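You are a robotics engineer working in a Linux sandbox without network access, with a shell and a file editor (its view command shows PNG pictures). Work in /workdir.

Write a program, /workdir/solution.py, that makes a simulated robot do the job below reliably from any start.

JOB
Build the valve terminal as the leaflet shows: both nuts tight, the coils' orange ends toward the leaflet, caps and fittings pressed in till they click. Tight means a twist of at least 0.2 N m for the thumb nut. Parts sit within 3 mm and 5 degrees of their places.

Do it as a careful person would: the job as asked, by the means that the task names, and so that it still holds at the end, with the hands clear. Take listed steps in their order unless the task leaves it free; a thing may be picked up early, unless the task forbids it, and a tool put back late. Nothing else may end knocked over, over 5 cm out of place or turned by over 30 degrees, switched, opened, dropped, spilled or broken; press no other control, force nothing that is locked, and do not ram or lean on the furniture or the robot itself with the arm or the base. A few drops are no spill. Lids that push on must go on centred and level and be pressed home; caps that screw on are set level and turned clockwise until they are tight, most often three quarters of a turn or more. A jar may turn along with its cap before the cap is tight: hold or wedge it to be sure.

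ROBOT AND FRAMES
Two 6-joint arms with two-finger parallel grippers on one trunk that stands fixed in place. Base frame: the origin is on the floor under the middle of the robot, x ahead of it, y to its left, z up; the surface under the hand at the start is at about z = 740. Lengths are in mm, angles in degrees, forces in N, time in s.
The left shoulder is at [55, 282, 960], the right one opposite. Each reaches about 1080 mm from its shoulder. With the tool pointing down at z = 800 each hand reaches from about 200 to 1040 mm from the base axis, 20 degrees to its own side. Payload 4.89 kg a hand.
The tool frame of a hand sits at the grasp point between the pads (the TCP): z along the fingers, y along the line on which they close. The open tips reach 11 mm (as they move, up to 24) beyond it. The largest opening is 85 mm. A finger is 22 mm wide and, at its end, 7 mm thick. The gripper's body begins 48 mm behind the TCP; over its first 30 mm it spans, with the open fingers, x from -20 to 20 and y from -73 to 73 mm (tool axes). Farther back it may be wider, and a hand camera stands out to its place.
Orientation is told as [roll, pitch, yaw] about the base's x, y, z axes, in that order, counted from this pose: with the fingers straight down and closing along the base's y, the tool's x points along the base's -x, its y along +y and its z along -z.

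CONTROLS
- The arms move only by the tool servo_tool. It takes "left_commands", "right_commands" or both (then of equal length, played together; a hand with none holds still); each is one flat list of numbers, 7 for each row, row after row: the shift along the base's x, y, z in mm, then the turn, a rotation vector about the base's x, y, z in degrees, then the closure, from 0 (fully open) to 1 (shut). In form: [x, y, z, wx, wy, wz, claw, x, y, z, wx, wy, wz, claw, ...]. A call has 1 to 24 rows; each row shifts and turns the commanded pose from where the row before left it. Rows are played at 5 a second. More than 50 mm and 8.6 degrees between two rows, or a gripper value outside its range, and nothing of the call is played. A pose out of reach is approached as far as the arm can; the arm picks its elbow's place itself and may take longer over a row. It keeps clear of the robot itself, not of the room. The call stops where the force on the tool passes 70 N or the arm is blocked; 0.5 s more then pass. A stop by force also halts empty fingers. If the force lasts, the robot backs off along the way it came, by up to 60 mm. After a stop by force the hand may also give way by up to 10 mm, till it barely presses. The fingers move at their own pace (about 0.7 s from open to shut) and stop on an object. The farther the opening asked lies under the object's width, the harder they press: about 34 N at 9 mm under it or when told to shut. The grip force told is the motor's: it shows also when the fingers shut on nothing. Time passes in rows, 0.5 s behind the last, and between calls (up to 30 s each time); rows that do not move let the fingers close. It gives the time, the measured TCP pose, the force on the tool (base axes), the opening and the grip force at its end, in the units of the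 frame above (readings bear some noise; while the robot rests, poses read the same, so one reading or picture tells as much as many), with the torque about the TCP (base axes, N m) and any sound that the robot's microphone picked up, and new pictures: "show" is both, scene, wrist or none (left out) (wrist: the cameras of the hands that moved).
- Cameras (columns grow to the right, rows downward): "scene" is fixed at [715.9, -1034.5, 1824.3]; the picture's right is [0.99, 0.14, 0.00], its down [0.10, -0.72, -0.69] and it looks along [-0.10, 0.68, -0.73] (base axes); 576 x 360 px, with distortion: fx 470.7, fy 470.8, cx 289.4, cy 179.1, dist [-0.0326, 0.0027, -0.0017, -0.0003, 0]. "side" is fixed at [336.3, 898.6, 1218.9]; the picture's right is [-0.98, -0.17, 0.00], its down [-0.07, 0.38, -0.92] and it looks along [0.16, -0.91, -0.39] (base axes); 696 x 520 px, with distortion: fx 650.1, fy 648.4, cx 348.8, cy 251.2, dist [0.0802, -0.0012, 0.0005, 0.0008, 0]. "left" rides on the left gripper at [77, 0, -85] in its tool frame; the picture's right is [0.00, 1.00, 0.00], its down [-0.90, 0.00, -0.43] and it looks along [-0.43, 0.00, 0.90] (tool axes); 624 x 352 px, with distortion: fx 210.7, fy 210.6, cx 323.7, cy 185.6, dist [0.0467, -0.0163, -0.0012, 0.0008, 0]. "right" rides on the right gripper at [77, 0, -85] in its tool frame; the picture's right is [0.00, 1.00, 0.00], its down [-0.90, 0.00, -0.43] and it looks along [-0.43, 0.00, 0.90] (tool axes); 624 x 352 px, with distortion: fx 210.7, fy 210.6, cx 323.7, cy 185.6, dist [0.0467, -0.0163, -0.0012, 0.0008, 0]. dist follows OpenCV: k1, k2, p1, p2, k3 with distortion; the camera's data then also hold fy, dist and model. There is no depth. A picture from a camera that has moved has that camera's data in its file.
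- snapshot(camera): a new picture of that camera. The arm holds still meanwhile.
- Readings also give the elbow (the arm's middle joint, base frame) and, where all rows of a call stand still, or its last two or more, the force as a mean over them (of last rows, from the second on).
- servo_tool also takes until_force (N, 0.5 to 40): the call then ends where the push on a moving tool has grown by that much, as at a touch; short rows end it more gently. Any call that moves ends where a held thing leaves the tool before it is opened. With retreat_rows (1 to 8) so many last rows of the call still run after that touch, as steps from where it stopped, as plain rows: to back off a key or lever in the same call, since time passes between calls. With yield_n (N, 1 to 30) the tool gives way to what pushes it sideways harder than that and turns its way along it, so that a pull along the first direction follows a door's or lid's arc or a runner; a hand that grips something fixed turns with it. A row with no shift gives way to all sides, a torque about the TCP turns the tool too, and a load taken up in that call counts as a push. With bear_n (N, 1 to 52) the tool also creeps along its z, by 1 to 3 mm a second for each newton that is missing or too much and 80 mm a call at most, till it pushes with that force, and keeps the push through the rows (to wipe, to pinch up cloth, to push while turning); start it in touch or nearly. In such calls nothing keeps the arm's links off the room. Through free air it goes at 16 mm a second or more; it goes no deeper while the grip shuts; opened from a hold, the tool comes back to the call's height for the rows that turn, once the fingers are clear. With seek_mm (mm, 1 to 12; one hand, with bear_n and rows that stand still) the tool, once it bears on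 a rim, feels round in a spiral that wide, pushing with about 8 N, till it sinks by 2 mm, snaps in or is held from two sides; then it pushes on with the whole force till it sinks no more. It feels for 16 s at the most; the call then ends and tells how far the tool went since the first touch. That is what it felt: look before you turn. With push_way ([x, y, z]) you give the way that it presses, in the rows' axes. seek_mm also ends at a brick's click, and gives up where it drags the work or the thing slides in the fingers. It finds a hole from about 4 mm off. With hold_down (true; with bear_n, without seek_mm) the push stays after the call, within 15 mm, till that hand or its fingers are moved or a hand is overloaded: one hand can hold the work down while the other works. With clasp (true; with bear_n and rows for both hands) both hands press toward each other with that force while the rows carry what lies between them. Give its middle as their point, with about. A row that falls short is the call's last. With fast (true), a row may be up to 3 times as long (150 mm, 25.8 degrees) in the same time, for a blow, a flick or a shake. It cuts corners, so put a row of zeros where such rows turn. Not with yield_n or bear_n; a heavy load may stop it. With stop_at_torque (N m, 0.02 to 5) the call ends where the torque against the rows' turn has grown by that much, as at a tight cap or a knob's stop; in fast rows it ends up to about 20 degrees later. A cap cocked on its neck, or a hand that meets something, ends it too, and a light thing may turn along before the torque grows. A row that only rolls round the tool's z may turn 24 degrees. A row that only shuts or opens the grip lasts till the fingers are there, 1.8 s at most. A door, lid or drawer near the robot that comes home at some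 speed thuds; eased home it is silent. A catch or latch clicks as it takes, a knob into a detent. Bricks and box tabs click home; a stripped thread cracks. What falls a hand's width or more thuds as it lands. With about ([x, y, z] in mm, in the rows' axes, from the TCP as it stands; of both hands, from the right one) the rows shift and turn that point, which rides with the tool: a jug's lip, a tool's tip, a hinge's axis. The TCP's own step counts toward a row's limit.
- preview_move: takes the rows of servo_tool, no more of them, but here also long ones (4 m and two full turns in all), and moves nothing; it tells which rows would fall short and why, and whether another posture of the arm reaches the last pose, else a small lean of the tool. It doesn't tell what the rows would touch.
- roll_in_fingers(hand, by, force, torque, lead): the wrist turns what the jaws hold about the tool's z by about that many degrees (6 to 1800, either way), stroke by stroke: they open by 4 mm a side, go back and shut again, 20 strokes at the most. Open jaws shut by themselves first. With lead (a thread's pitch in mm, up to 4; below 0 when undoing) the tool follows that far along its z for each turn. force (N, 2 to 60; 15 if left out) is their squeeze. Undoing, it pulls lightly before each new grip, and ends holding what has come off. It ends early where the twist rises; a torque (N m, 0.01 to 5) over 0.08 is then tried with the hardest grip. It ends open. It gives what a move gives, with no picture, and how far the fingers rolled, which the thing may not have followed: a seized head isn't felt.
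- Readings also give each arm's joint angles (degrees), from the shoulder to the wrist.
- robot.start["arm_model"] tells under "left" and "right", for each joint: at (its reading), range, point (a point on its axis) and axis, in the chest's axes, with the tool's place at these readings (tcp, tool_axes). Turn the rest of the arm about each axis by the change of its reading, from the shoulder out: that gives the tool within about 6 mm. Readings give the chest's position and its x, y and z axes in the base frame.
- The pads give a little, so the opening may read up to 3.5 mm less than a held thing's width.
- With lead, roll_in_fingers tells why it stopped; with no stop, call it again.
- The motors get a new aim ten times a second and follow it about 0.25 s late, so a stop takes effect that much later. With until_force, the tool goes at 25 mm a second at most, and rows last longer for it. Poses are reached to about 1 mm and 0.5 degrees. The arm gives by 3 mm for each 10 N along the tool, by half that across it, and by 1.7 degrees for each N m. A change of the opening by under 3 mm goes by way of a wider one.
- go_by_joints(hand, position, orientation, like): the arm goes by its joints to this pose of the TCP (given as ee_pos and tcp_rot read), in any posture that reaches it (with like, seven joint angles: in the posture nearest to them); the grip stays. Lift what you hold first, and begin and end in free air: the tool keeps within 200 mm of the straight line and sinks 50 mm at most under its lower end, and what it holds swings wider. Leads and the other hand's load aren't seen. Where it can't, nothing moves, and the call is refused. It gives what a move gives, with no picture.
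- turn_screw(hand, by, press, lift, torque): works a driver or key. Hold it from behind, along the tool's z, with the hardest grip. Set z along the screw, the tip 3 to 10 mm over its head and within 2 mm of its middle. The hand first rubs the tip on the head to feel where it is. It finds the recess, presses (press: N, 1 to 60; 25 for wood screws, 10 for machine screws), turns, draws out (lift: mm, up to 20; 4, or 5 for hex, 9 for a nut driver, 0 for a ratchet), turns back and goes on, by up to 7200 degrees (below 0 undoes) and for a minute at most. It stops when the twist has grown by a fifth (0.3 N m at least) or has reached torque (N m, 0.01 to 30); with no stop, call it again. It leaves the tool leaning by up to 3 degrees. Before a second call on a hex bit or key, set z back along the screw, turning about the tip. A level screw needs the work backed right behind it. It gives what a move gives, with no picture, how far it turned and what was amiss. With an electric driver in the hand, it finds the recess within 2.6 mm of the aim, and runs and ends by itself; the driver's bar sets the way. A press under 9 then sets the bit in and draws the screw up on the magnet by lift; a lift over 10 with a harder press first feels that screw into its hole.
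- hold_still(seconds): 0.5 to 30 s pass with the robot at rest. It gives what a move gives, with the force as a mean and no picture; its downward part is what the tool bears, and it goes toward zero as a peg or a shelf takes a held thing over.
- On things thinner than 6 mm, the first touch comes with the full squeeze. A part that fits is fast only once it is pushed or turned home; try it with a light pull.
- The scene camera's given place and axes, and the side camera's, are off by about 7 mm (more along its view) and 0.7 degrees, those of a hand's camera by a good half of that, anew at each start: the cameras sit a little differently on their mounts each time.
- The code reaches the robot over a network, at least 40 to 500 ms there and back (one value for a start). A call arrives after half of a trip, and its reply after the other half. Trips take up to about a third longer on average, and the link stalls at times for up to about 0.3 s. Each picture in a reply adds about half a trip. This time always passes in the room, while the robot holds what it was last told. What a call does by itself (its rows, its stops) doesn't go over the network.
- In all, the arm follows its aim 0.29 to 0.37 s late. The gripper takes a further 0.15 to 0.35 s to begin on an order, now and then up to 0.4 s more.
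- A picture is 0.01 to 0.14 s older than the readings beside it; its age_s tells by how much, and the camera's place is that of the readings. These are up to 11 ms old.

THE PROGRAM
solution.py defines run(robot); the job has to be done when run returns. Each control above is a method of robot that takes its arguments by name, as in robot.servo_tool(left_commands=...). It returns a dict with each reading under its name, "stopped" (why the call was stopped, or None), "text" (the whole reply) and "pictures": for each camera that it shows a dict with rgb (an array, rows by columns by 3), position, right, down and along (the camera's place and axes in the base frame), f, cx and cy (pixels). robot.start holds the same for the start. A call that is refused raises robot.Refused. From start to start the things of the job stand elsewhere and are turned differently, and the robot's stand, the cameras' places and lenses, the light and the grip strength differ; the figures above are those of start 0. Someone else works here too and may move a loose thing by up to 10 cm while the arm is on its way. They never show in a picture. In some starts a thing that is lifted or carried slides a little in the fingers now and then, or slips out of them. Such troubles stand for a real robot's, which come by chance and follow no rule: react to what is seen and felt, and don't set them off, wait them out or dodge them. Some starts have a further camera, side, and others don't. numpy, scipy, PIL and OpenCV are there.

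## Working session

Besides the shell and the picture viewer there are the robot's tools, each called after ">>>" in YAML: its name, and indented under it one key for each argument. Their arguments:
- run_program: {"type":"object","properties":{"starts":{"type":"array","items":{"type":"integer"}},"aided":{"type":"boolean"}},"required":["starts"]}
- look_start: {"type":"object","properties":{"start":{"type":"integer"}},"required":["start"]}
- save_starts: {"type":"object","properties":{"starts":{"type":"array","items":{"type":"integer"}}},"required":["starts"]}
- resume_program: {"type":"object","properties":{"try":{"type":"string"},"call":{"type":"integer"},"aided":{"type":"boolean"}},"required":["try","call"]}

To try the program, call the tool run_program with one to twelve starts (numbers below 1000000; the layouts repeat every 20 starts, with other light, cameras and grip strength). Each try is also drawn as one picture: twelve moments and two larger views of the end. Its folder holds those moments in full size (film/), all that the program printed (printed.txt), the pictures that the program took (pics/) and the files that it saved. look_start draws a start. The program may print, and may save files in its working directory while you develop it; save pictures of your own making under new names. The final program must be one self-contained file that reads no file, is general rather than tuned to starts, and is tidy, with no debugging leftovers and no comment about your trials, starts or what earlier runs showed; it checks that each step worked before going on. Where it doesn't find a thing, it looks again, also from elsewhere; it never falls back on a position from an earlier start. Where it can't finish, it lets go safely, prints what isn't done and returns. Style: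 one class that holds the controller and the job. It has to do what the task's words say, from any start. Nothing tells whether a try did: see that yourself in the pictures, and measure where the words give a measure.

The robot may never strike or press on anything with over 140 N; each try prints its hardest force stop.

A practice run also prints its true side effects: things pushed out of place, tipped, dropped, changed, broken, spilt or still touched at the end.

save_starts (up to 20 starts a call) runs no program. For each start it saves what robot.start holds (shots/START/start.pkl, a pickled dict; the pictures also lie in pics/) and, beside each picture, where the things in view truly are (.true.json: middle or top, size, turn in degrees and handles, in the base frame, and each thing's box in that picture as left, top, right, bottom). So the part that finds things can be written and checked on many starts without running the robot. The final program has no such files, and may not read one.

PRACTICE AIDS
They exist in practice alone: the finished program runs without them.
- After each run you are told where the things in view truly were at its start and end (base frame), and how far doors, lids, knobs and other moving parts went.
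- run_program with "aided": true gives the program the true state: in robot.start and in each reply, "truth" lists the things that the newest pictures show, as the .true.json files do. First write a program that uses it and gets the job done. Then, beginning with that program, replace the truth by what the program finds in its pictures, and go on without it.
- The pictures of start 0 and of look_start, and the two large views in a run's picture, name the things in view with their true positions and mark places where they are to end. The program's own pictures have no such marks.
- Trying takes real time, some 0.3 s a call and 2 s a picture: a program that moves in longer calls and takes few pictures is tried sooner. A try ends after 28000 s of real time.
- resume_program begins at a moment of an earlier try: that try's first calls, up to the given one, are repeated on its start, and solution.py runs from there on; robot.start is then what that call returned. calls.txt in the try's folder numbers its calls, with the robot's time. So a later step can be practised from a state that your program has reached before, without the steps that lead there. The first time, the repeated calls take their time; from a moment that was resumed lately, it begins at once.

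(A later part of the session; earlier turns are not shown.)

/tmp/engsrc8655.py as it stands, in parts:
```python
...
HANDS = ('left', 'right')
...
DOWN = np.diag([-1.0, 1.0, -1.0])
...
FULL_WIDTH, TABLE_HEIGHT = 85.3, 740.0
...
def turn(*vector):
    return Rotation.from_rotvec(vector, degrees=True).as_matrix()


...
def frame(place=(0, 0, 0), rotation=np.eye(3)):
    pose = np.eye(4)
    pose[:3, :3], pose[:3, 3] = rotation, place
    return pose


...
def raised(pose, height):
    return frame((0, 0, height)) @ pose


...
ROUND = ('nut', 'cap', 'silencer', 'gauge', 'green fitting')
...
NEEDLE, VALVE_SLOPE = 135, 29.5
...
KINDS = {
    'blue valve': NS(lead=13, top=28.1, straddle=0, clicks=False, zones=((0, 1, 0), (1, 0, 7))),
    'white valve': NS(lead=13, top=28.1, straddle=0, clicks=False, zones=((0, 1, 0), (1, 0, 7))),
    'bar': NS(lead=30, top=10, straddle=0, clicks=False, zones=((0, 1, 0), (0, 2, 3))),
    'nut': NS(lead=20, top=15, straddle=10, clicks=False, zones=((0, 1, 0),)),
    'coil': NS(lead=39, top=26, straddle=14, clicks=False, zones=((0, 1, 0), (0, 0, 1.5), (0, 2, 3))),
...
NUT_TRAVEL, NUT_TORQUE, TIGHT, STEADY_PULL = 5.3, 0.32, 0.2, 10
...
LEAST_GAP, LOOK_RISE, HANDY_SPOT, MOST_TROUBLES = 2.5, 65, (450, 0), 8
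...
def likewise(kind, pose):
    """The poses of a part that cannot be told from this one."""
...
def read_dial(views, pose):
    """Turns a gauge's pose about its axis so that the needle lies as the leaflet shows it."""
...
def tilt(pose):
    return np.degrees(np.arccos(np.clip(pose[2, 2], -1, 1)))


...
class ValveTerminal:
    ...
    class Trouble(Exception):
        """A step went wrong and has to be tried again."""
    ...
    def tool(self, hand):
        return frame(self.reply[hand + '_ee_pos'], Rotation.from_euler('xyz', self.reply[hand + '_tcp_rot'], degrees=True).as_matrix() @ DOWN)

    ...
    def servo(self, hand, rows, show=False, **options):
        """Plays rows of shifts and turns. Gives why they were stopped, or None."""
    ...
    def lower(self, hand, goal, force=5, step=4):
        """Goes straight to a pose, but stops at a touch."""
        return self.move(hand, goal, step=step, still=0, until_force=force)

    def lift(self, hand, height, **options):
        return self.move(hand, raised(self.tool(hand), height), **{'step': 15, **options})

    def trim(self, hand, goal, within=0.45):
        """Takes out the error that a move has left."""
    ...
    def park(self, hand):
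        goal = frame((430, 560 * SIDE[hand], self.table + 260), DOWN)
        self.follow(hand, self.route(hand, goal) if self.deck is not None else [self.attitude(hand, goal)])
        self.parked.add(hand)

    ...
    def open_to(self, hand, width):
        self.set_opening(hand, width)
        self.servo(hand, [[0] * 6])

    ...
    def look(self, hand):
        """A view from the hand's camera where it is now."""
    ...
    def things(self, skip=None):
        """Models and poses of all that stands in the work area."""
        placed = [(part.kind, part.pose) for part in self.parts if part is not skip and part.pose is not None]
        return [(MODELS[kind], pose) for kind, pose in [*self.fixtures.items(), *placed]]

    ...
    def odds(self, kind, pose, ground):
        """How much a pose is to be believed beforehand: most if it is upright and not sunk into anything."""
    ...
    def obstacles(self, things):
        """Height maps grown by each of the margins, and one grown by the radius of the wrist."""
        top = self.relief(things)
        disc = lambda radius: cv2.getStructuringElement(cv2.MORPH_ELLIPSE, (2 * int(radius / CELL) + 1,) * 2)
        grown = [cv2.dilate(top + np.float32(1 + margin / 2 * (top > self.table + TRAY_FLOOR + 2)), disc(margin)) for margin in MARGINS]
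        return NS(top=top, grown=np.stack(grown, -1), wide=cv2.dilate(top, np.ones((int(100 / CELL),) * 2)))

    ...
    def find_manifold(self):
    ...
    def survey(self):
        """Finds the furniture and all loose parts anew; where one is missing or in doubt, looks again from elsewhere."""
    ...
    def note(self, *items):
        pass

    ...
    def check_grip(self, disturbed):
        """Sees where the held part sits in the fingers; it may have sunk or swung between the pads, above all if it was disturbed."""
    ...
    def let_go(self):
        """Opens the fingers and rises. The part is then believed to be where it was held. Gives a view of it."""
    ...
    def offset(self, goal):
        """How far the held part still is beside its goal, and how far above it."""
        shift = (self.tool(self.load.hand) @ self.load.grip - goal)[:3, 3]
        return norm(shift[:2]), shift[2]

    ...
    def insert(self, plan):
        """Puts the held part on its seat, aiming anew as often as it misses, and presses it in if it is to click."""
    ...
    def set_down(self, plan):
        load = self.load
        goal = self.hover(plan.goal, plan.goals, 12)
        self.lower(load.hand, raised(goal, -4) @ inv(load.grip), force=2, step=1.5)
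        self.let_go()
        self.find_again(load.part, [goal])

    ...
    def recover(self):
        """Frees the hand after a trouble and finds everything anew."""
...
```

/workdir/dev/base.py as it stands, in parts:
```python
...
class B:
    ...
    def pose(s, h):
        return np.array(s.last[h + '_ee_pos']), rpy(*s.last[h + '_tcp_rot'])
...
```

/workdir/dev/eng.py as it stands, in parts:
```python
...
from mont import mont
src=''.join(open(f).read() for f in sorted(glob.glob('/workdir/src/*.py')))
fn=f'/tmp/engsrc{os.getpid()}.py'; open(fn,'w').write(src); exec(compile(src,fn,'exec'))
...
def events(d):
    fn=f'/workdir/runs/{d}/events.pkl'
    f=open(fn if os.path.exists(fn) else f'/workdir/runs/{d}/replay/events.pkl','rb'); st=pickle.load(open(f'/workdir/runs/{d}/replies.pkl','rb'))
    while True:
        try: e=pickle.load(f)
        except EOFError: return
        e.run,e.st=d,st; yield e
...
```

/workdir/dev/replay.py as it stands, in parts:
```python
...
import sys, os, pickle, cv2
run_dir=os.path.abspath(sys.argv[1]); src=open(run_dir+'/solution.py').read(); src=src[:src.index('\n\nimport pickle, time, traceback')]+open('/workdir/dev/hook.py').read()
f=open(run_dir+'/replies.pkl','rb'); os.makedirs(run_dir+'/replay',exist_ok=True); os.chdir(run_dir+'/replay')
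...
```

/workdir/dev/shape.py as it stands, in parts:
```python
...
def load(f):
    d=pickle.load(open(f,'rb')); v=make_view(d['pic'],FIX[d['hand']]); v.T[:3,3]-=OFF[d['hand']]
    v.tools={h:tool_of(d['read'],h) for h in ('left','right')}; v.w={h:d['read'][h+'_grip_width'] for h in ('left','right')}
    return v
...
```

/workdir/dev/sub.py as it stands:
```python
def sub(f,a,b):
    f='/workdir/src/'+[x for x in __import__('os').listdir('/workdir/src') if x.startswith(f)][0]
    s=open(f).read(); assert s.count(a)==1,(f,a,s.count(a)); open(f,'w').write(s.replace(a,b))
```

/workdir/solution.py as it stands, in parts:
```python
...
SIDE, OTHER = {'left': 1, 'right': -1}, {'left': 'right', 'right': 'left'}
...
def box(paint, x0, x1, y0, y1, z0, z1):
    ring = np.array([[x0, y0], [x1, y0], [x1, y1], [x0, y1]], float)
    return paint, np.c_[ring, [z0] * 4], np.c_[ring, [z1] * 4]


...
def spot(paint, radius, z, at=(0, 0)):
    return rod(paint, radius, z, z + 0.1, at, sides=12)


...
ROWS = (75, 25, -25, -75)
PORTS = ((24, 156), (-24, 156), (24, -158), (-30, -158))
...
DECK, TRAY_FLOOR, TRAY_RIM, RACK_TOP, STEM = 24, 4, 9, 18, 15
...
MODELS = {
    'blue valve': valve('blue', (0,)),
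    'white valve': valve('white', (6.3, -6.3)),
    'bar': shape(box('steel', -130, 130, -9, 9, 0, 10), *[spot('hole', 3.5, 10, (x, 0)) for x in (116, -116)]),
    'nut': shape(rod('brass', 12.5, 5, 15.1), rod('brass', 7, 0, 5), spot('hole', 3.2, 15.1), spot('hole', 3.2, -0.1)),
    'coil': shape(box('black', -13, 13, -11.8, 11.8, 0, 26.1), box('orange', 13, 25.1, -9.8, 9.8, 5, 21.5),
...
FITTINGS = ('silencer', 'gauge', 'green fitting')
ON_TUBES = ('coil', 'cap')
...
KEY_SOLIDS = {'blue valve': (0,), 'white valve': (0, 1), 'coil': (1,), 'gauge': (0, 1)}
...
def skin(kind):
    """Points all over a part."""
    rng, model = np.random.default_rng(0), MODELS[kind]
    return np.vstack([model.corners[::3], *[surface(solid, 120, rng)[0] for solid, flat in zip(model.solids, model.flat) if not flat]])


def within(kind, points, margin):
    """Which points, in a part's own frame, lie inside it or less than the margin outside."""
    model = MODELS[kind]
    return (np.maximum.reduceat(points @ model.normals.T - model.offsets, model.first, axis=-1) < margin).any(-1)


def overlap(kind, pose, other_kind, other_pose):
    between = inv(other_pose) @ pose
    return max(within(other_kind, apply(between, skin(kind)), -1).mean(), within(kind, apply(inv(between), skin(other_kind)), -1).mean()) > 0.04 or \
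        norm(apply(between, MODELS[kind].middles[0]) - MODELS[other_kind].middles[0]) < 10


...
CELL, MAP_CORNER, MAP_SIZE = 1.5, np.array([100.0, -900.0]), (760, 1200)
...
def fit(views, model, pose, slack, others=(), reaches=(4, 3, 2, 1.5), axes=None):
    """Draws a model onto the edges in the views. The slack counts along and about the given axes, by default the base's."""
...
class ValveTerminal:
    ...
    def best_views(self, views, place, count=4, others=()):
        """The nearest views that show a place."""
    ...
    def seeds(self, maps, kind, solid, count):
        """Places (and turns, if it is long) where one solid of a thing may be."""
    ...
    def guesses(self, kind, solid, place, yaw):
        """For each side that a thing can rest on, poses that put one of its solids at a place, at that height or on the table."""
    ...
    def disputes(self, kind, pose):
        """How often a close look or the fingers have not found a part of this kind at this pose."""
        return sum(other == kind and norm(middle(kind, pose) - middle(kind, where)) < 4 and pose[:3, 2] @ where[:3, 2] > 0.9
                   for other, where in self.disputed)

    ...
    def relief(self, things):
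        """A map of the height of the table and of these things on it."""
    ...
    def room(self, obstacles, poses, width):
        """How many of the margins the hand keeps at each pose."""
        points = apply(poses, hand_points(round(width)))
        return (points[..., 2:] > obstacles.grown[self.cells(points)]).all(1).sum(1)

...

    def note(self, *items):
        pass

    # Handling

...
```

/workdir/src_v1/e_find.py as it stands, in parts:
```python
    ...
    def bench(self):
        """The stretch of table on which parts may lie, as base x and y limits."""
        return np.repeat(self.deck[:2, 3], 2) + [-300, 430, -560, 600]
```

```bash
cd /workdir && sed -n 241,470p src/h_*.py; cat dev/hook.py
```

```text
        if chosen:
            hand, pose = chosen
            self.heard = ''
            if self.lower(hand, raised(pose, -4), force=4, step=2.5):
                self.press(hand, 30 if spec.clicks else 8)
            rise = self.tool(hand)[2, 3] - pose[2, 3]
            self.note('pushed', part.kind, round(rise, 1), self.heard)
            self.lift(hand, 30)
            if abs(rise) > 2.2:
                self.dispute(part, 'is not on its seat')

    def feel_twist(self, hand, pose):
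        """Turns a nut on in small steps with the hardest grip, by more than one of its flats. Gives the greatest twist that it bore."""
        self.trim(hand, pose, 0.7)
        self.open_to(hand, 0)
        greatest = 0
        for _ in range(11):
            self.servo(hand, [[0, 0, 0, 0, 0, -3.5]])
            greatest = max(greatest, self.reply[hand + '_torque'][2])
            if greatest >= NUT_TORQUE:
                break
        self.open_to(hand, 38)
        self.trim(hand, pose, 0.7)
        return greatest

    def tighten(self, part):
        """Runs a nut down its stud till the twist rises, and checks that it has come all the way."""
        part.pose = self.deck @ part.seat
        chosen = self.come_over(part, likewise('nut', part.pose) @ frame((0, 0, 31.5), DOWN), 36)
        if not chosen:
            self.dispute(part, 'cannot be got at')
        hand, pose = chosen
        if self.lower(hand, pose):
            self.dispute(part, 'cannot be got at')
        self.trim(hand, pose, 0.7)
        for _ in range(6):
            self.reply = self.robot.roll_in_fingers(hand=hand, by=1080, lead=1, torque=NUT_TORQUE)
            self.set_opening(hand, self.width(hand))
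            reached = NUT_TORQUE if 'rose to the torque' in self.reply['text'] else self.feel_twist(hand, pose)
            self.note('twist', reached)
            if reached >= 1.2 * TIGHT:
                break
        self.lift(hand, 60, still=2, show=True)
        if reached < TIGHT:
            raise self.Trouble('the nut does not get tight')
        if not self.seen_home([self.look(hand)], part):
            self.push_home(part)

    def square(self, part):
        """Turns a coil straight on its tube by shutting the fingers on its flat sides."""
        chosen = self.come_over(part, likewise('bar', part.pose) @ frame((0, 0, 36), DOWN), 40)
        if chosen:
            hand, pose = chosen
            if not self.lower(hand, pose):
                self.trim(hand, pose)
                self.open_to(hand, 20)
                self.open_to(hand, 34)
            self.lift(hand, 40)

    def lay_aside(self, part, seats):
        """Lays a part on free table, nearer to upright if it is not, or lets it tip that way. Gives whether that could be planned."""
        rests = sorted([*restings(part.kind), turn(45 if part.kind == 'bar' else 105, 0, 0)], key=lambda rest: -rest[2, 2])
        if part.kind in FITTINGS:
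            rests = rests[1:2] + rests[:1]
        for rest in rests:
            goals = self.spare_goals(part, rest)
            plan = self.plan(part, goals)
            if plan:
                handy = [goal for goal in goals if self.plan(part, seats, goal)]
                plan = self.aim(part, handy and self.plan(part, np.array(handy)) or plan)
            if plan:
                self.take(part, plan)
                self.set_down(plan)
                return True
        return False

    def set_down(self, plan):
        load = self.load
        goal = self.hover(plan.goal, plan.goals, 12)
        self.lower(load.hand, raised(goal, -4) @ inv(load.grip), force=2, step=1.5)
        self.let_go()
        self.find_again(load.part, [goal])

    def find_again(self, part, expected):
        """Looks from three sides for a part that has been moved to one of these poses and may have tipped over there."""
        kind, self.focus = part.kind, middle(part.kind, part.pose)
        views, part.pose = self.circle(middle(kind, expected[-1])), None
        start = [np.array(expected), *self.guesses(kind, 0, middle(kind, expected[-1]), None)]
        found = self.search(views, kind, [start], self.relief(self.things()))
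        if not found or found[0][1] < FAIR_MERIT:
            raise self.Trouble(f'the {kind} is not where it was put')
        part.pose = found[0][0]

    def drag(self, part, goals):
        """Slides a part, with shut finger tips on its top, to where it can be gripped. Gives whether there is such a place."""
        obstacles, centre = self.obstacles(self.things(part)), middle(part.kind, part.pose)
        fixed = self.relief([(MODELS[name], pose) for name, pose in self.fixtures.items()] + [(MODELS[other.kind], other.pose) for other in self.parts if other.seated])
        standing = self.relief([(MODELS[other.kind], other.pose) for other in self.parts if other is not part and other.pose is not None and other.kind in FITTINGS])
        points, top = apply(part.pose, skin(part.kind)), apply(part.pose, np.vstack(MODELS[part.kind].solids[0][1:]))[:, 2].max()
        points = points[points[:, 2] < points[:, 2].min() + 12]
        pushes = np.array([frame([*centre[:2], top + tip_reach(0)], turn(0, 0, yaw) @ DOWN) for yaw in range(-180, 180, 15)])
        options, best = [], None
        for distance, bearing in product((8, 14, 20, 26, 32, 40, 55), range(0, 360, 30)):
            shift = turn(0, 0, bearing)[:, 0] * distance
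            swept = points + np.linspace(0.3, 1, 12)[:, None, None] * shift
            blocked = [(ground[self.cells(swept)] > swept[..., 2] + 2).any() for ground in (fixed, standing, obstacles.top)]
            if not blocked[0]:
                options.append((distance / 15 + 8 * blocked[1] + 3 * blocked[2], shift))
        for cost, shift in sorted(options, key=lambda option: option[0]):
            if best and cost + 4 > best[0]:
                break
            plan = self.plan(part, goals, frame(shift) @ part.pose, obstacles)
            for hand in HANDS if plan else ():
                costs = sum(self.costs(hand, obstacles, frame(share * shift) @ pushes, -2 * LEAST_GAP, 30) for share in (0, 0.5, 1)) / 6
                if cost + plan.cost + costs.min() < (best[0] if best else np.inf):
                    best = cost + plan.cost + costs.min(), hand, pushes[costs.argmin()], shift
        if not best:
            return False
        _, hand, push, shift = best
        self.note('drag', part.kind, hand, shift.round(), round(best[0], 1))
        self.set_opening(hand, 0)
        self.travel(hand, raised(push, 50), still=2, show=True)
        self.confirm(self.look(hand), part)
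        self.lower(hand, raised(push, 15))
        self.trim(hand, raised(push, 15), 0.8)
        if not self.lower(hand, raised(push, -5), force=4, step=2.5):
            self.dispute(part, 'is not under the fingers')
        count = int(norm(shift) / 3) + 1
        self.servo(hand, [[0] * 6] * 3 + [[*(shift + unit(shift)) / count, 0, 0, 0]] * count, bear_n=8)
        self.lift(hand, 30)
        self.find_again(part, [frame(share * shift) @ part.pose for share in np.linspace(0, 1.1, 12)])
        return True

    # The job

    def over_seat(self, part, goals):
        """Whether a loose part has come to stand on or in this seat, and has not been found amiss there."""
        offsets = inv(goals) @ part.pose
        near = (norm(offsets[:, :2, 3], axis=1) < 3) & (abs(offsets[:, 2, 3] - 3) < 6) & (np.trace(offsets[:, :3, :3], axis1=1, axis2=2) > 2.95)
        return near.any() and self.disputes(part.kind, goals[0]) < 2

    def fill(self, slot):
        """Brings a part of the right kind to a seat, by way of a better place if it cannot be brought directly."""
        kind, goals = slot.kind, likewise(slot.kind, self.deck @ slot.seat)
        for attempt in range(6):
            loose = [part for part in self.parts if part.kind == kind and not part.seated and part.pose is not None]
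            loose = [part for part in loose if (abs(apply(inv(self.deck), middle(kind, part.pose))[:2]) < [55, 185]).all()] or loose
            if not loose:
                raise self.Trouble(f'no {kind} is to be seen')
            there = [part for part in loose if self.over_seat(part, goals)]
            plans = [] if there else [(plan, part) for part in loose for plan in [self.plan(part, goals)] if plan]
            plan, part = min(plans, key=lambda item: item[0].cost) if plans else (None, (there or loose)[0])
            self.note('plan', kind, plan and (plan.hand, round(plan.cost, 1), plan.pick[:3, 3].round(), self.attitude(plan.hand, plan.pick)[3:].round(), self.attitude(plan.hand, plan.goal @ plan.grasp.tool)[3:].round(), round(plan.opening)))
            slot.pose, part.pose = part.pose, slot.pose
            if there:
                slot.pose = goals[0]
                return None if kind == 'nut' else self.push_home(slot)
            if kind == 'bar' and (not plan or plan.cost > 8 and not attempt) and self.drag(slot, goals):
                continue
            plan = plan and self.aim(slot, plan)
            if plan:
                self.take(slot, plan)
                return self.insert(plan)
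            if not (self.lay_aside(slot, goals) or self.drag(slot, goals)):
                break
        self.dispute(slot, 'cannot be gripped where it is')

    def audit(self):
        """Looks over all that is seated; pushes home what is in doubt and turns coils straight."""
        views = [self.look_at(self.busy, apply(self.deck, (0, y, 30)), yaw, (0, 0), 190) for y in (120, 0, -120) for yaw in (0, 100 * SIDE[self.busy])]
        for part in self.parts:
            if part.seated:
                value, rise, turned = self.inspect(self.best_views(views, apply(part.pose, (0, 0, KINDS[part.kind].top))), part)
                if part.kind == 'coil' and (abs(turned) > 2.5 or value < 0.25):
                    self.square(part)
                if value < 0.25 or abs(rise) > 2:
                    self.push_home(part)

    def recover(self):
        """Frees the hand after a trouble and finds everything anew."""
        self.lift(self.busy, 40)
        if self.load:
            load = self.load
            goals = np.concatenate([self.spare_goals(load.part, rest) for rest in restings(load.part.kind)])
            costs = self.costs(load.hand, self.obstacles(self.things()), goals @ inv(load.grip), load.width, 30) + 5 * (1 - goals[:, 2, 2])
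            self.set_down(NS(goal=goals[costs.argmin()], goals=goals))
        self.survey()

    def build(self):
        self.find_manifold()
        self.survey()
        troubles, upset = Counter(), False
        while True:
            try:
                if upset:
                    self.recover()
                upset = False
                for slot in self.parts:
                    if not slot.seated:
                        self.fill(slot)
                        if slot.kind == 'nut':
                            self.tighten(slot)
                        slot.seated = True
                return self.audit()
            except self.Trouble as trouble:
                print(f'Trouble: {trouble}.')
                step, upset = sum(part.seated for part in self.parts), True
                troubles[step] += 1
                if troubles[step] > MOST_TROUBLES:
                    raise

    def run(self):
        try:
            self.build()
        except (self.Trouble, self.robot.Refused) as trouble:
            print(f'Giving up: {trouble}.')
        if self.load:
            self.lower(self.load.hand, raised(self.tool(self.load.hand), -300), force=3)
            self.let_go()
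        for hand in HANDS:
            self.park(hand)
        missing = [part.kind for part in self.parts if not part.seated]
        print('Not done: ' + ', '.join(missing) + '.' if missing else 'The valve terminal is built.')


def run(robot):
    ValveTerminal(robot).run()


import pickle, time, traceback
np.set_printoptions(suppress=True, linewidth=200, precision=2, legacy='1.25')
class Logged:
    def __init__(self, robot):
        self.r = robot; self.start = robot.start; self.Refused = robot.Refused; self.log = open('log.txt', 'w'); self.dump = open('replies.pkl', 'wb'); self.n = 0; self.t0 = time.time()
        pickle.dump(robot.start, self.dump)
    def __getattr__(self, name):
        def call(**kw):
            r = getattr(self.r, name)(**kw); self.n += 1
            small = dict(r); small['pictures'] = {c: dict(p, rgb=cv2.imencode('.png', p['rgb'])[1]) for c, p in (r.get('pictures') or {}).items()}
            pickle.dump((name, kw, small), self.dump); self.dump.flush()
            h = kw.get('hand') or ('left' if 'left_commands' in kw else 'right')
            extra = [x for x in r['text'].split('\n') if not x.startswith(('stops so far', 'left', 'right', 'chest', 'clock', 'picture'))]
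            if name != 'snapshot':
                print(f'    #{self.n} {r["clock"]:.0f}s', h[0], name[:5], len(kw.get(h + '_commands', [])) // 7, {k: v for k, v in kw.items() if 'comm' not in k} or '', r[h + '_ee_pos'], r[h + '_tcp_rot'], 'F', r[h + '_force'], 'w', r[h + '_grip_width'], extra or '', file=self.log, flush=True)
            return r
        return call
def run(robot):
    L = Logged(robot); job = ValveTerminal(L)
    job.note = lambda *a: print(f'[{L.n} {time.time() - L.t0:.0f}]', *a, file=L.log, flush=True)
    globals()['print'], plain = (lambda *a, **k: (plain(*a, **k), k or job.note('PRINT', *a))), __import__('builtins').print
    events = open('events.pkl', 'wb')
    pack = lambda v: NS(**{k: x for k, x in vars(v).items() if k not in ('image', 'open', 'rgb')}, png=cv2.imencode('.png', v.rgb)[1])
    def spy(name):
        method = getattr(job, name)
        def call(*a, **k):
            views = [job.look(job.load.hand)] if name == 'check_grip' else [a[0]] if isinstance(a[0], NS) else a[0] if name == 'inspect' or OPTS.get('full', 1) else []
            pickle.dump(NS(tag=name, n=L.n, views=[pack(v) for v in views], mount=job.mount, balance=job.balance, fixtures=job.fixtures, parts=job.parts, load=job.load,
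                           args=[x for x in a if isinstance(x, NS) and not hasattr(x, 'rgb')]), events); events.flush()
            return method(*a, **k)
        setattr(job, name, call)
    for name in ('check_grip', 'confirm', 'inspect', 'find_parts'): spy(name)
    survey = job.survey
    def logged_survey(*a):
        try: survey(*a)
        finally: job.note('survey', job.deck[:3, 3], *[p.kind[:3] + (' MISSING' if p.pose is None else ' %.2f' % p.merit + ('(%d,%d,%d t%.0f)' % (*p.pose[:3, 3], tilt(p.pose)) if tilt(p.pose) > 1 or p.merit < .5 or p.pose[2, 3] > 746 else '')) for p in job.parts if not p.seated])
    job.survey = logged_survey
    if STATE:
        job.mount = {k: np.array(v) for k, v in STATE['mount'].items()}; job.balance = {k: np.float32(v) for k, v in STATE['balance'].items()}
        job.fixtures = {k: np.array(v) for k, v in STATE['fixtures'].items()}; job.set_deck(job.fixtures['manifold']); job.calibrated = True
        for p, (pose, seated) in zip(job.parts, STATE['parts']): p.pose, p.seated = None if pose is None else np.array(pose), seated
        for h in HANDS: job.set_opening(h, job.width(h))
        job.busy = min(HANDS, key=lambda h: abs(job.tool(h)[1, 3] - job.deck[1, 3]))
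        job.find_manifold = lambda: None
        def first():
            job.survey = logged_survey
            if OPTS.get('survey'): logged_survey()
        job.survey = first
    if OPTS.get('mislay') and not any(norm(np.subtract(robot.start['left_ee_pos'], p)) < .01 for p in [[495.1, 332.0, 1018.6], [629.1, 200.7, 1104.9], [585.5, 109.4, 1071.2], [543.4, 268.9, 1071.0]]):
        def mislay():
            job.survey = logged_survey; logged_survey()
            rng = np.random.default_rng(int(sum(robot.start['left_ee_pos']) * 10 + abs(robot.start['right_ee_pos'][1]) * 10))
            for group in [(0, 1, 2, 3, 4, 5, 6), (5, 6, 7, 8), (11, 12, 13, 14), (15, 17, 18)]:
                part = job.parts[rng.choice(group)]; R = restings(part.kind)
                side = rng.choice([1, 3, 4, 5]) if len(R) == 6 else 1
                chain = [[R[side], turn(75, 0, 0)]] + ([[R[2], turn(165, 0, 0)]] if len(R) > 2 and part.kind not in ('silencer', 'green fitting') and rng.random() < .5 else [])
                try:
                    for rests in chain:
                        for rest in rests:
                            plan = part.pose is not None and job.plan(part, job.spare_goals(part, rest))
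                            if plan:
                                plan = job.aim(part, plan); job.take(part, plan); job.set_down(plan); job.note('MISLAID', part.kind, round(plan.cost), round(tilt(plan.goal)), '->', round(tilt(part.pose)), part.pose[:3, 3].round()); break
                except job.Trouble as t:
                    job.note('MISLAY trouble', t)
                    try: job.recover()
                    except job.Trouble as t: job.note('MISLAY trouble', t)
            for p in job.parts: p.pose = p.pose if p.pose is not None and tilt(p.pose) < 30 else None
            job.focus = None; job.note('MISLAY done'); logged_survey()
        job.survey = mislay
    if OPTS.get('drop') and not any(norm(np.subtract(robot.start['left_ee_pos'], p)) < .01 for p in [[495.1, 332.0, 1018.6]]):
        rng = np.random.default_rng(int(sum(robot.start['left_ee_pos']) * 10 + abs(robot.start['right_ee_pos'][1]) * 10))
        todo = {int(rng.choice(g)) for g in [(0, 1, 2, 3), (4, 5, 6, 5, 6), (7, 8, 9, 10), (0, 1, 2, 3, 5, 6, 7, 8, 9, 10)][:int(OPTS['drop'])]}
        servo = job.servo
        def dropping(hand, rows, show=False, **k):
            i = job.load and [p is job.load.part for p in job.parts].index(True)
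            if job.load and i in todo and show and not k and len(rows) > 4:
                todo.discard(i); cut = int(rng.integers(0, len(rows) - 2))
                if cut: servo(hand, rows[:cut])
                load, job.load = job.load, None
                job.note('DROP', load.part.kind, i, cut, len(rows), (job.tool(hand) @ load.grip)[:3, 3].round())
                job.set_opening(hand, load.width + 8); servo(hand, rows[cut:cut + 3]); job.open_to(hand, 0)
                raise job.Trouble(f'the {load.part.kind} was dropped for practice')
            return servo(hand, rows, show, **k)
        job.servo = dropping
    class Enough(BaseException): pass
    fill = job.fill
    def limited_fill(slot):
        if [p is slot for p in job.parts].index(True) >= int(OPTS.get('until', 99)) or time.time() - L.t0 > float(OPTS.get('limit', 5000)): raise Enough()
        return fill(slot)
    job.fill = limited_fill
    try: job.run()
    except Enough: print('DEV STOP')
    except Exception: job.note(traceback.format_exc()); raise
```

```bash
cd /workdir && cat dev/sub.py && python3 - <<'EOF'
import sys; sys.path.insert(0,'dev')
from sub import sub
# helpers
sub('a_', '''def apply(pose, points):''', '''def spun(pose, step):
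    """A pose turned about its own z in even steps, all the way round."""
    return pose @ np.array([frame(rotation=turn(0, 0, yaw)) for yaw in range(0, 360, step)])


def apply(pose, points):''')
sub('b_', '''    return pose @ np.array([frame(rotation=turn(0, 0, yaw)) for yaw in range(0, 360, 15 if kind in ROUND else 180 if kind == 'bar' else 360)])''',
 '''    return spun(pose, 15 if kind in ROUND else 180 if kind == 'bar' else 360)''')
sub('h_', "likewise('nut', part.pose) @ tips", "spun(part.pose, 15) @ tips")
sub('h_', "likewise('nut', part.pose) @ frame((0, 0, 31.5), DOWN)", "spun(part.pose, 15) @ frame((0, 0, 31.5), DOWN)")
sub('h_', "likewise('bar', part.pose) @ frame((0, 0, 36), DOWN)", "spun(part.pose, 180) @ frame((0, 0, 36), DOWN)")
# gauge needle
sub('c_', '''def read_dial(views, pose):
    """Turns a gauge's pose about its axis so that the needle lies as the leaflet shows it."""
    angles = np.radians(np.arange(360))
    points = apply(pose, np.stack(np.broadcast_arrays(*np.outer([np.cos(angles), np.sin(angles)], np.arange(6, 13)).reshape(2, 360, -1), 46.3), -1))
''', '''def read_dial(views, pose):
    """By how much a gauge's needle is turned from where the leaflet shows it, or None if the dial is not in view."""
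    angles, radii = np.radians(np.arange(360))[:, None], np.arange(6, 13)
    points = apply(pose, np.stack(np.broadcast_arrays(np.cos(angles) * radii, np.sin(angles) * radii, 46.3), -1))
''')
sub('c_', '''    return pose @ frame(rotation=turn(0, 0, redness.argmax() - NEEDLE)) if redness.any() else pose''',
 '''    return redness.argmax() - NEEDLE if redness.any() else None''')
sub('e_', '''                    found.append((read_dial(near, pose) if kind == 'gauge' else pose, value * self.odds(kind, pose, ground)))''',
 '''                    needle = read_dial(near, pose) if kind == 'gauge' else None
                    found.append((pose @ frame(rotation=turn(0, 0, needle or 0)), value * self.odds(kind, pose, ground)))''')
sub('h_', '''    def check_grip(self, disturbed):''', '''    def check_grip(self, view, disturbed):''')
sub('h_', '''        load = self.load
        view, kind = self.look(load.hand), load.part.kind
        model, pose''', '''        load, kind = self.load, self.load.part.kind
        model, pose''')
sub('h_', '''        load.grip = inv(view.tool) @ (read_dial([view], fitted) if kind == 'gauge' else fitted)''', '''        load.grip = inv(view.tool) @ fitted''')
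sub('h_', '''        self.check_grip(disturbed)
        costs = self.costs(load.hand, self.obstacles(self.things()), np.concatenate([goal[None], goals]) @ inv(load.grip), load.width, height)
        if not np.isfinite(costs.min()):
            raise self.Trouble(f'there is no room to set the {load.part.kind} down as it is now held')
        if not np.isfinite(costs[0]):
            goal = goals[costs.argmin() - 1]
''', '''        view = self.look(load.hand)
        self.check_grip(view, disturbed)
        choices = [(goal, 0), *[(other, 100) for other in goals]]
        needle = read_dial([view], view.tool @ load.grip) if load.part.kind == 'gauge' and tilt(goal) < 1 else None
        self.note('needle', needle)
        if needle is not None:
            choices.append((goals[0] @ frame(rotation=turn(0, 0, -needle)), -5))
        poses, extras = map(np.array, zip(*choices))
        costs = extras + self.costs(load.hand, self.obstacles(self.things()), poses @ inv(load.grip), load.width, height)
        if not np.isfinite(costs.min()):
            raise self.Trouble(f'there is no room to set the {load.part.kind} down as it is now held')
        goal = poses[costs.argmin()]
''')
# a click is home
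sub('h_', '''    def thread(self, goal, attempt):''', '''    def home(self, goal):
        """Whether the held part has come down to its goal, or has clicked in there."""
        beside, above = self.offset(goal)
        return beside < 4.5 and above < 1.8 or beside < 12 and KINDS[self.load.part.kind].clicks and 'snap' in self.heard

    def thread(self, goal, attempt):''')
sub('h_', '''        home = lambda: self.offset(goal)[0] < 4.5 and (self.offset(goal)[1] < 1.8 or spec.clicks and 'snap' in self.heard)
''', '')
sub('h_', "            if home() or beside > 4.5:", "            if self.home(goal) or beside > 4.5:")
sub('h_', "        return home() or not spec.clicks", "        return self.home(goal) or not spec.clicks")
# nut margin
sub('h_', '''        """Turns a nut on in small steps with the hardest grip, by more than one of its flats. Gives the greatest twist that it bore."""
        self.trim(hand, pose, 0.7)
        self.open_to(hand, 0)
        greatest = 0
        for _ in range(11):
            self.servo(hand, [[0, 0, 0, 0, 0, -3.5]])
            greatest = max(greatest, self.reply[hand + '_torque'][2])
            if greatest >= NUT_TORQUE:
                break
        self.open_to(hand, 38)
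        self.trim(hand, pose, 0.7)
        return greatest
''', '''        """Turns a nut on in small steps with the hardest grip, and anew while it resists. Gives the greatest twist that it bore."""
        self.trim(hand, pose, 0.7)
        greatest = 0
        for _ in range(3):
            self.open_to(hand, 0)
            for _ in range(11):
                self.servo(hand, [[0, 0, 0, 0, 0, -3.5]])
                greatest = max(greatest, self.reply[hand + '_torque'][2])
                if greatest >= NUT_TORQUE:
                    break
            self.open_to(hand, 38)
            self.trim(hand, pose, 0.7)
            if not TIGHT / 2 < greatest < NUT_TORQUE:
                break
        return greatest
''')
# retries and clean-up
sub('h_', '''        """Frees the hand after a trouble and finds everything anew."""
        self.lift(self.busy, 40)
        if self.load:''', '''        """Frees the hand, if it was at work, and finds everything anew."""
        if self.busy:
            self.lift(self.busy, 40)
        if self.load:''')
sub('h_', '''            self.set_down(NS(goal=goals[costs.argmin()], goals=goals))
        self.survey()

    def build(self):
        self.find_manifold()
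        self.survey()
        troubles, upset = Counter(), False
        while True:
            try:
                if upset:
                    self.recover()
                upset = False
                for slot in self.parts:''', '''            self.set_down(NS(goal=goals[costs.argmin()], goals=goals))
        if not self.calibrated:
            self.find_manifold()
        self.survey()

    def build(self):
        """Works through the leaflet's steps. After a trouble it takes stock and goes on from the first step that is not done."""
        troubles = Counter()
        while True:
            try:
                self.take_stock()
                for slot in self.parts:''')
sub('h_', '''    def recover(self):''', '''    def take_stock(self):''')
sub('h_', '''            except self.Trouble as trouble:
                print(f'Trouble: {trouble}.')
                step, upset = sum(part.seated for part in self.parts), True
                troubles[step] += 1
                if troubles[step] > MOST_TROUBLES:
                    raise

    def run(self):
        try:
            self.build()
        except (self.Trouble, self.robot.Refused) as trouble:
            print(f'Giving up: {trouble}.')
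        if self.load:
            self.lower(self.load.hand, raised(self.tool(self.load.hand), -300), force=3)
            self.let_go()
        for hand in HANDS:
            self.park(hand)
''', '''            except (self.Trouble, self.robot.Refused) as trouble:
                print(f'Trouble: {trouble}.')
                step = sum(part.seated for part in self.parts)
                troubles[step] += 1
                if troubles[step] > MOST_TROUBLES:
                    return print('Giving up.')

    def run(self):
        self.build()
        if self.load:
            with suppress(self.Trouble):
                self.lower(self.load.hand, raised(self.tool(self.load.hand), -300), force=3)
                self.let_go()
        for hand in HANDS:
            self.park(hand)
''')
sub('a_', 'from collections import Counter\n', 'from collections import Counter\nfrom contextlib import suppress\n')
sub('g_', '''    def find_manifold(self):
''', '''    def find_manifold(self):
        """Finds the manifold roughly, from where the hands are or else from above the bench."""
        self.mount, self.table = {}, TABLE_HEIGHT
''')
EOF
awk 'length > 140 {print FILENAME":"FNR": "length}' src/*.py | wc -l; awk 'length > 140 {print FILENAME":"FNR": "$0}' src/*.py | grep -v 'self.note('
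```

```text
def sub(f,a,b):
    f='/workdir/src/'+[x for x in __import__('os').listdir('/workdir/src') if x.startswith(f)][0]
    s=open(f).read(); assert s.count(a)==1,(f,a,s.count(a)); open(f,'w').write(s.replace(a,b))
22
src/b_models.py:26:     return [(-x, x, *sorted([side * y0, side * y1]), z0, z1) for side in (1, -1) for x, y0, y1, z0, z1 in one_side] + [(-21, 21, -44, 44, -80, -48)]
src/b_models.py:60:                       *[spot('disc', 3.5, 0.1, (x, y)) for x in (-12.5, 18, 31) for y in ROWS], *[spot('ring', 7.3, 0, at) for at in PORTS]),
src/b_models.py:62:                    *[rod('metal', 2.7, 0, 10, (x, y), sides=8) for x in (4, -29) for y in ROWS], box('metal', -13, 13, -203, 203, -DECK, 8 - DECK)),
src/b_models.py:163:     return max(within(other_kind, apply(between, skin(kind)), -1).mean(), within(kind, apply(inv(between), skin(other_kind)), -1).mean()) > 0.04 or \
src/c_see.py:103:         sums += np.array([(like * seen)[:, body].mean(1), seen[:, body].mean(1), (border * astride).mean(1), astride.mean(1)]) / norm(towards, axis=1) ** 2
src/d_ctrl.py:24:         return frame(self.reply[hand + '_ee_pos'], Rotation.from_euler('xyz', self.reply[hand + '_tcp_rot'], degrees=True).as_matrix() @ DOWN)
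src/e_find.py:122:                 trial, share = fit(views, model, raised(level, floor - above), [3, 3, 0.02 if floors else 3, 0.02, 0.02, 5], others, (3, 2, 1.5))
src/e_find.py:136:             near = [view for view in views if view.pose[0, 3] > self.deck[0, 3]] if kind == 'leaflet' else self.best_views(views, place, 5, others)
src/e_find.py:182:         starts = [self.guesses(kind, solid, place, yaw) for solid in KEY_SOLIDS.get(kind, (0,)) for place, yaw in self.seeds(maps, kind, solid, count)]
src/e_find.py:199:         climbed = [self.climb(near, kind, poses[index], np.array([7, 7, 7, 22, 22, 22]), 6) for index in np.argsort(-scores)[:10] if scores[index] > 0.15]
src/e_find.py:208:             rivals = [part for part in self.parts if part.pose is not None and not (part.seated and kind in ON_TUBES and 'valve' in part.kind)]
src/e_find.py:229:             seeds += [(kind, solid, place) for solid in KEY_SOLIDS.get(kind, (0,)) for place, _ in self.seeds(maps, kind, solid, len(sure) + spare)
src/f_plan.py:20:                     heights = (offsets[faces] - (np.moveaxis(np.mgrid[rows, columns], 0, -1) * CELL + MAP_CORNER) @ normals[faces, :2].T) / rise[faces]
src/f_plan.py:33:         """The arm at tool poses: its stretch from shoulder to wrist, its last and first joint angles and the middles of its wrist's housings."""
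src/f_plan.py:82:                         best = NS(cost=costs.min(), hand=hand, grasp=grasp, pick=picks[source], source=sources[source], goal=goals[goal], goals=goals)
src/f_plan.py:90:         return sum(4 * np.exp(-(norm(poses[:, :2, 3] - tried[:2, 3], axis=1) / 15) ** 2) * (poses[:, :3, 1] @ tried[:3, 1]) ** 8 for tried in self.failed_poses)
src/h_hand.py:349:         fixed = self.relief([(MODELS[name], pose) for name, pose in self.fixtures.items()] + [(MODELS[other.kind], other.pose) for other in self.parts if other.seated])
src/h_hand.py:350:         standing = self.relief([(MODELS[other.kind], other.pose) for other in self.parts if other is not part and other.pose is not None and other.kind in FITTINGS])
src/h_hand.py:391:         near = (norm(offsets[:, :2, 3], axis=1) < 3) & (abs(offsets[:, 2, 3] - 3) < 6) & (np.trace(offsets[:, :3, :3], axis1=1, axis2=2) > 2.95)
src/h_hand.py:422:         views = [self.look_at(self.busy, apply(self.deck, (0, y, 30)), yaw, (0, 0), 190) for y in (120, 0, -120) for yaw in (0, 100 * SIDE[self.busy])]
```

```bash
cd /workdir && python3 - <<'EOF'
import sys; sys.path.insert(0,'dev')
from sub import sub
sub('b_', '''    return [(-x, x, *sorted([side * y0, side * y1]), z0, z1) for side in (1, -1) for x, y0, y1, z0, z1 in one_side] + [(-21, 21, -44, 44, -80, -48)]''',
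'''    palm = (-21, 21, -44, 44, -80, -48)
    return [(-x, x, *sorted([side * y0, side * y1]), z0, z1) for side in (1, -1) for x, y0, y1, z0, z1 in one_side] + [palm]''')
sub('b_', '''for y in ROWS], *[spot('ring', 7.3, 0, at) for at in PORTS]),''', '''for y in ROWS],
                      *[spot('ring', 7.3, 0, at) for at in PORTS]),''')
sub('b_', '''for y in ROWS], box('metal', -13, 13, -203, 203, -DECK, 8 - DECK)),''', '''for y in ROWS],
                   box('metal', -13, 13, -203, 203, -DECK, 8 - DECK)),''')
sub('b_', '''    return max(within(other_kind, apply(between, skin(kind)), -1).mean(), within(kind, apply(inv(between), skin(other_kind)), -1).mean()) > 0.04 or \\
        norm(apply(between, MODELS[kind].middles[0]) - MODELS[other_kind].middles[0]) < 10''',
'''    sunk = max(within(other_kind, apply(between, skin(kind)), -1).mean(), within(kind, apply(inv(between), skin(other_kind)), -1).mean())
    return sunk > 0.04 or norm(apply(between, MODELS[kind].middles[0]) - MODELS[other_kind].middles[0]) < 10''')
sub('b_', '''def overlap(kind, pose, other_kind, other_pose):
''', '''def overlap(kind, pose, other_kind, other_pose):
    """Whether two parts would take up the same room."""
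''')
sub('c_', '''        sums += np.array([(like * seen)[:, body].mean(1), seen[:, body].mean(1), (border * astride).mean(1), astride.mean(1)]) / norm(towards, axis=1) ** 2''',
'''        terms = (like * seen)[:, body], seen[:, body], border * astride, astride
        sums += np.array([term.mean(1) for term in terms]) / norm(towards, axis=1) ** 2''')
sub('d_', '''        return frame(self.reply[hand + '_ee_pos'], Rotation.from_euler('xyz', self.reply[hand + '_tcp_rot'], degrees=True).as_matrix() @ DOWN)''',
'''        rotation = Rotation.from_euler('xyz', self.reply[hand + '_tcp_rot'], degrees=True).as_matrix()
        return frame(self.reply[hand + '_ee_pos'], rotation @ DOWN)''')
sub('e_', '''                trial, share = fit(views, model, raised(level, floor - above), [3, 3, 0.02 if floors else 3, 0.02, 0.02, 5], others, (3, 2, 1.5))''',
'''                slack = [3, 3, 0.02 if floors else 3, 0.02, 0.02, 5]
                trial, share = fit(views, model, raised(level, floor - above), slack, others, (3, 2, 1.5))''')
sub('e_', '''            near = [view for view in views if view.pose[0, 3] > self.deck[0, 3]] if kind == 'leaflet' else self.best_views(views, place, 5, others)
''', '''            if kind == 'leaflet':
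                near = [view for view in views if view.pose[0, 3] > self.deck[0, 3]]
            else:
                near = self.best_views(views, place, 5, others)
''')
sub('e_', '''        starts = [self.guesses(kind, solid, place, yaw) for solid in KEY_SOLIDS.get(kind, (0,)) for place, yaw in self.seeds(maps, kind, solid, count)]''',
'''        starts = [self.guesses(kind, solid, place, yaw)
                  for solid in KEY_SOLIDS.get(kind, (0,)) for place, yaw in self.seeds(maps, kind, solid, count)]''')
sub('e_', '''np.array([7, 7, 7, 22, 22, 22]), 6) for index in np.argsort(-scores)[:10] if scores[index] > 0.15]''',
'''np.array([7, 7, 7, 22, 22, 22]), 6)
                   for index in np.argsort(-scores)[:10] if scores[index] > 0.15]''')
sub('e_', '''            rivals = [part for part in self.parts if part.pose is not None and not (part.seated and kind in ON_TUBES and 'valve' in part.kind)]''',
'''            rivals = [part for part in self.placed() if not (part.seated and kind in ON_TUBES and 'valve' in part.kind)]''')
sub('e_', '''    def things(self, skip=None):
        """Models and poses of all that stands in the work area."""
        placed = [(part.kind, part.pose) for part in self.parts if part is not skip and part.pose is not None]
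        return [(MODELS[kind], pose) for kind, pose in [*self.fixtures.items(), *placed]]
''', '''    def placed(self, skip=None):
        """The parts whose poses are known."""
        return [part for part in self.parts if part is not skip and part.pose is not None]

    def things(self, skip=None, which=lambda part: True):
        """Models and poses of all that stands in the work area, or of the fixtures and some of the parts."""
        parts = [(part.kind, part.pose) for part in self.placed(skip) if which(part)]
        return [(MODELS[kind], pose) for kind, pose in [*self.fixtures.items(), *parts]]
''')
sub('e_', '''            seeds += [(kind, solid, place) for solid in KEY_SOLIDS.get(kind, (0,)) for place, _ in self.seeds(maps, kind, solid, len(sure) + spare)
''', '''            seeds += [(kind, solid, place) for solid in KEY_SOLIDS.get(kind, (0,))
                      for place, _ in self.seeds(maps, kind, solid, len(sure) + spare)
''')
sub('f_', '''                    heights = (offsets[faces] - (np.moveaxis(np.mgrid[rows, columns], 0, -1) * CELL + MAP_CORNER) @ normals[faces, :2].T) / rise[faces]''',
'''                    places = np.moveaxis(np.mgrid[rows, columns], 0, -1) * CELL + MAP_CORNER
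                    heights = (offsets[faces] - places @ normals[faces, :2].T) / rise[faces]''')
sub('f_', '''"""The arm at tool poses: its stretch from shoulder to wrist, its last and first joint angles and the middles of its wrist's housings."""''',
 '''"""The arm at tool poses: its stretch from shoulder to wrist, its last and first joint angles, and where its wrist's joints are."""''')
sub('f_', '''pick=picks[source], source=sources[source], goal=goals[goal], goals=goals)''', '''pick=picks[source], source=sources[source],
                                  goal=goals[goal], goals=goals)''')
sub('f_', '''(poses[:, :3, 1] @ tried[:3, 1]) ** 8 for tried in self.failed_poses)''', '''(poses[:, :3, 1] @ tried[:3, 1]) ** 8
                   for tried in self.failed_poses)''')
sub('h_', '''        fixed = self.relief([(MODELS[name], pose) for name, pose in self.fixtures.items()] + [(MODELS[other.kind], other.pose) for other in self.parts if other.seated])
        standing = self.relief([(MODELS[other.kind], other.pose) for other in self.parts if other is not part and other.pose is not None and other.kind in FITTINGS])
''', '''        fixed = self.relief(self.things(part, lambda other: other.seated))
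        standing = self.relief(self.things(part, lambda other: other.kind in FITTINGS))
''')
sub('h_', '''        near = (norm(offsets[:, :2, 3], axis=1) < 3) & (abs(offsets[:, 2, 3] - 3) < 6) & (np.trace(offsets[:, :3, :3], axis1=1, axis2=2) > 2.95)
        return near.any() and self.disputes(part.kind, goals[0]) < 2''',
'''        near = (norm(offsets[:, :2, 3], axis=1) < 3) & (abs(offsets[:, 2, 3] - 3) < 6)
        straight = np.trace(offsets[:, :3, :3], axis1=1, axis2=2) > 2.95
        return (near & straight).any() and self.disputes(part.kind, goals[0]) < 2''')
sub('h_', '''yaw, (0, 0), 190) for y in (120, 0, -120) for yaw in (0, 100 * SIDE[self.busy])]''', '''yaw, (0, 0), 190)
                 for y in (120, 0, -120) for yaw in (0, 100 * SIDE[self.busy])]''')
sub('h_', '''            for other in self.parts:
                if other.pose is not None and not other.seated and norm''', '''            for other in self.placed():
                if not other.seated and norm''')
sub('h_', '''            loose = [part for part in self.parts if part.kind == kind and not part.seated and part.pose is not None]''',
'''            loose = [part for part in self.placed() if part.kind == kind and not part.seated]''')
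EOF
cat > dev/build.py <<'EOF'
import sys, glob, pickle, re
s = ''.join(open(f).read() for f in sorted(glob.glob('/workdir/src/*.py')))
a = sys.argv[1:]
if a[:1] == ['dev']:
    state, opts = None, dict(x.split('=') for x in a[1:])
    if 'run' in opts:   # resume with the state of the last event up to call n; the first `seated` parts are seated
        f = open(f'/workdir/runs/{opts["run"]}/events.pkl', 'rb')
        while True:
            try: e = pickle.load(f)
            except EOFError: break
            if e.n > int(opts['n']): break
            last = e
        for p in last.parts[:int(opts.get('seated', 0))]: p.seated = True
        tolist = lambda x: None if x is None else x.tolist()
        state = dict(mount={k: tolist(v) for k, v in last.mount.items()}, balance={k: tolist(v) for k, v in last.balance.items()}, fixtures={k: tolist(v) for k, v in last.fixtures.items()},
                     parts=[(tolist(p.pose), p.seated) for p in last.parts])
    s += f'\nSTATE = {state!r}\nOPTS = {opts!r}\n' + open('/workdir/dev/hook.py').read()
else:
    s = re.sub(r'^ *self\.note\(.*\n', '', s, flags=re.M)
    s = s.replace('\n    def note(self, *items):\n        pass\n', '')
    assert 'note(' not in s
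open('/workdir/solution.py', 'w').write(s); compile(s, 'solution.py', 'exec'); print(len(s.split('\n')), 'lines')
EOF
python3 dev/build.py; awk 'length > 140 {print FILENAME":"FNR": "$0}' solution.py; python3 -m pyflakes solution.py 2>&1 | head; python3 -m pycodestyle --max-line-length=140 solution.py 2>&1 | head
python3 - <<'EOF'
import ast, re, collections
src=open('/workdir/solution.py').read(); t=ast.parse(src)
names=collections.Counter(re.findall(r'[A-Za-z_][A-Za-z_0-9]*', src))
for n in ast.walk(t):
    if isinstance(n,(ast.FunctionDef,ast.ClassDef)) and names[n.name]<2: print('unused def', n.name)
for n in t.body:
    if isinstance(n,ast.Assign):
        for x in ast.walk(n.targets[0]):
            if isinstance(x,ast.Name) and names[x.id]<2: print('unused const', x.id)
# unused locals
for f in ast.walk(t):
    if isinstance(f,ast.FunctionDef):
        st=set(); ld=set()
        for x in ast.walk(f):
            if isinstance(x,ast.Name): (st if isinstance(x.ctx,ast.Store) else ld).add(x.id)
        args={a.arg for a in f.args.args}
        u=(st|args)-ld-{'_','self'}
        if u: print(f.name,u)
        if f.args.args and f.args.args[0].arg=='self' and 'self' not in ld: print('no self', f.name)
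EOF
```

```text
1688 lines
python3.13: No module named pyflakes
python3.13: No module named pycodestyle
unused def __init__
unused const LENS_AXIS
stencils {'pixels'}
no self pose_of
no self best_views
no self key_paint
no self in_doubt
no self cells
check_grip {'value'}
```

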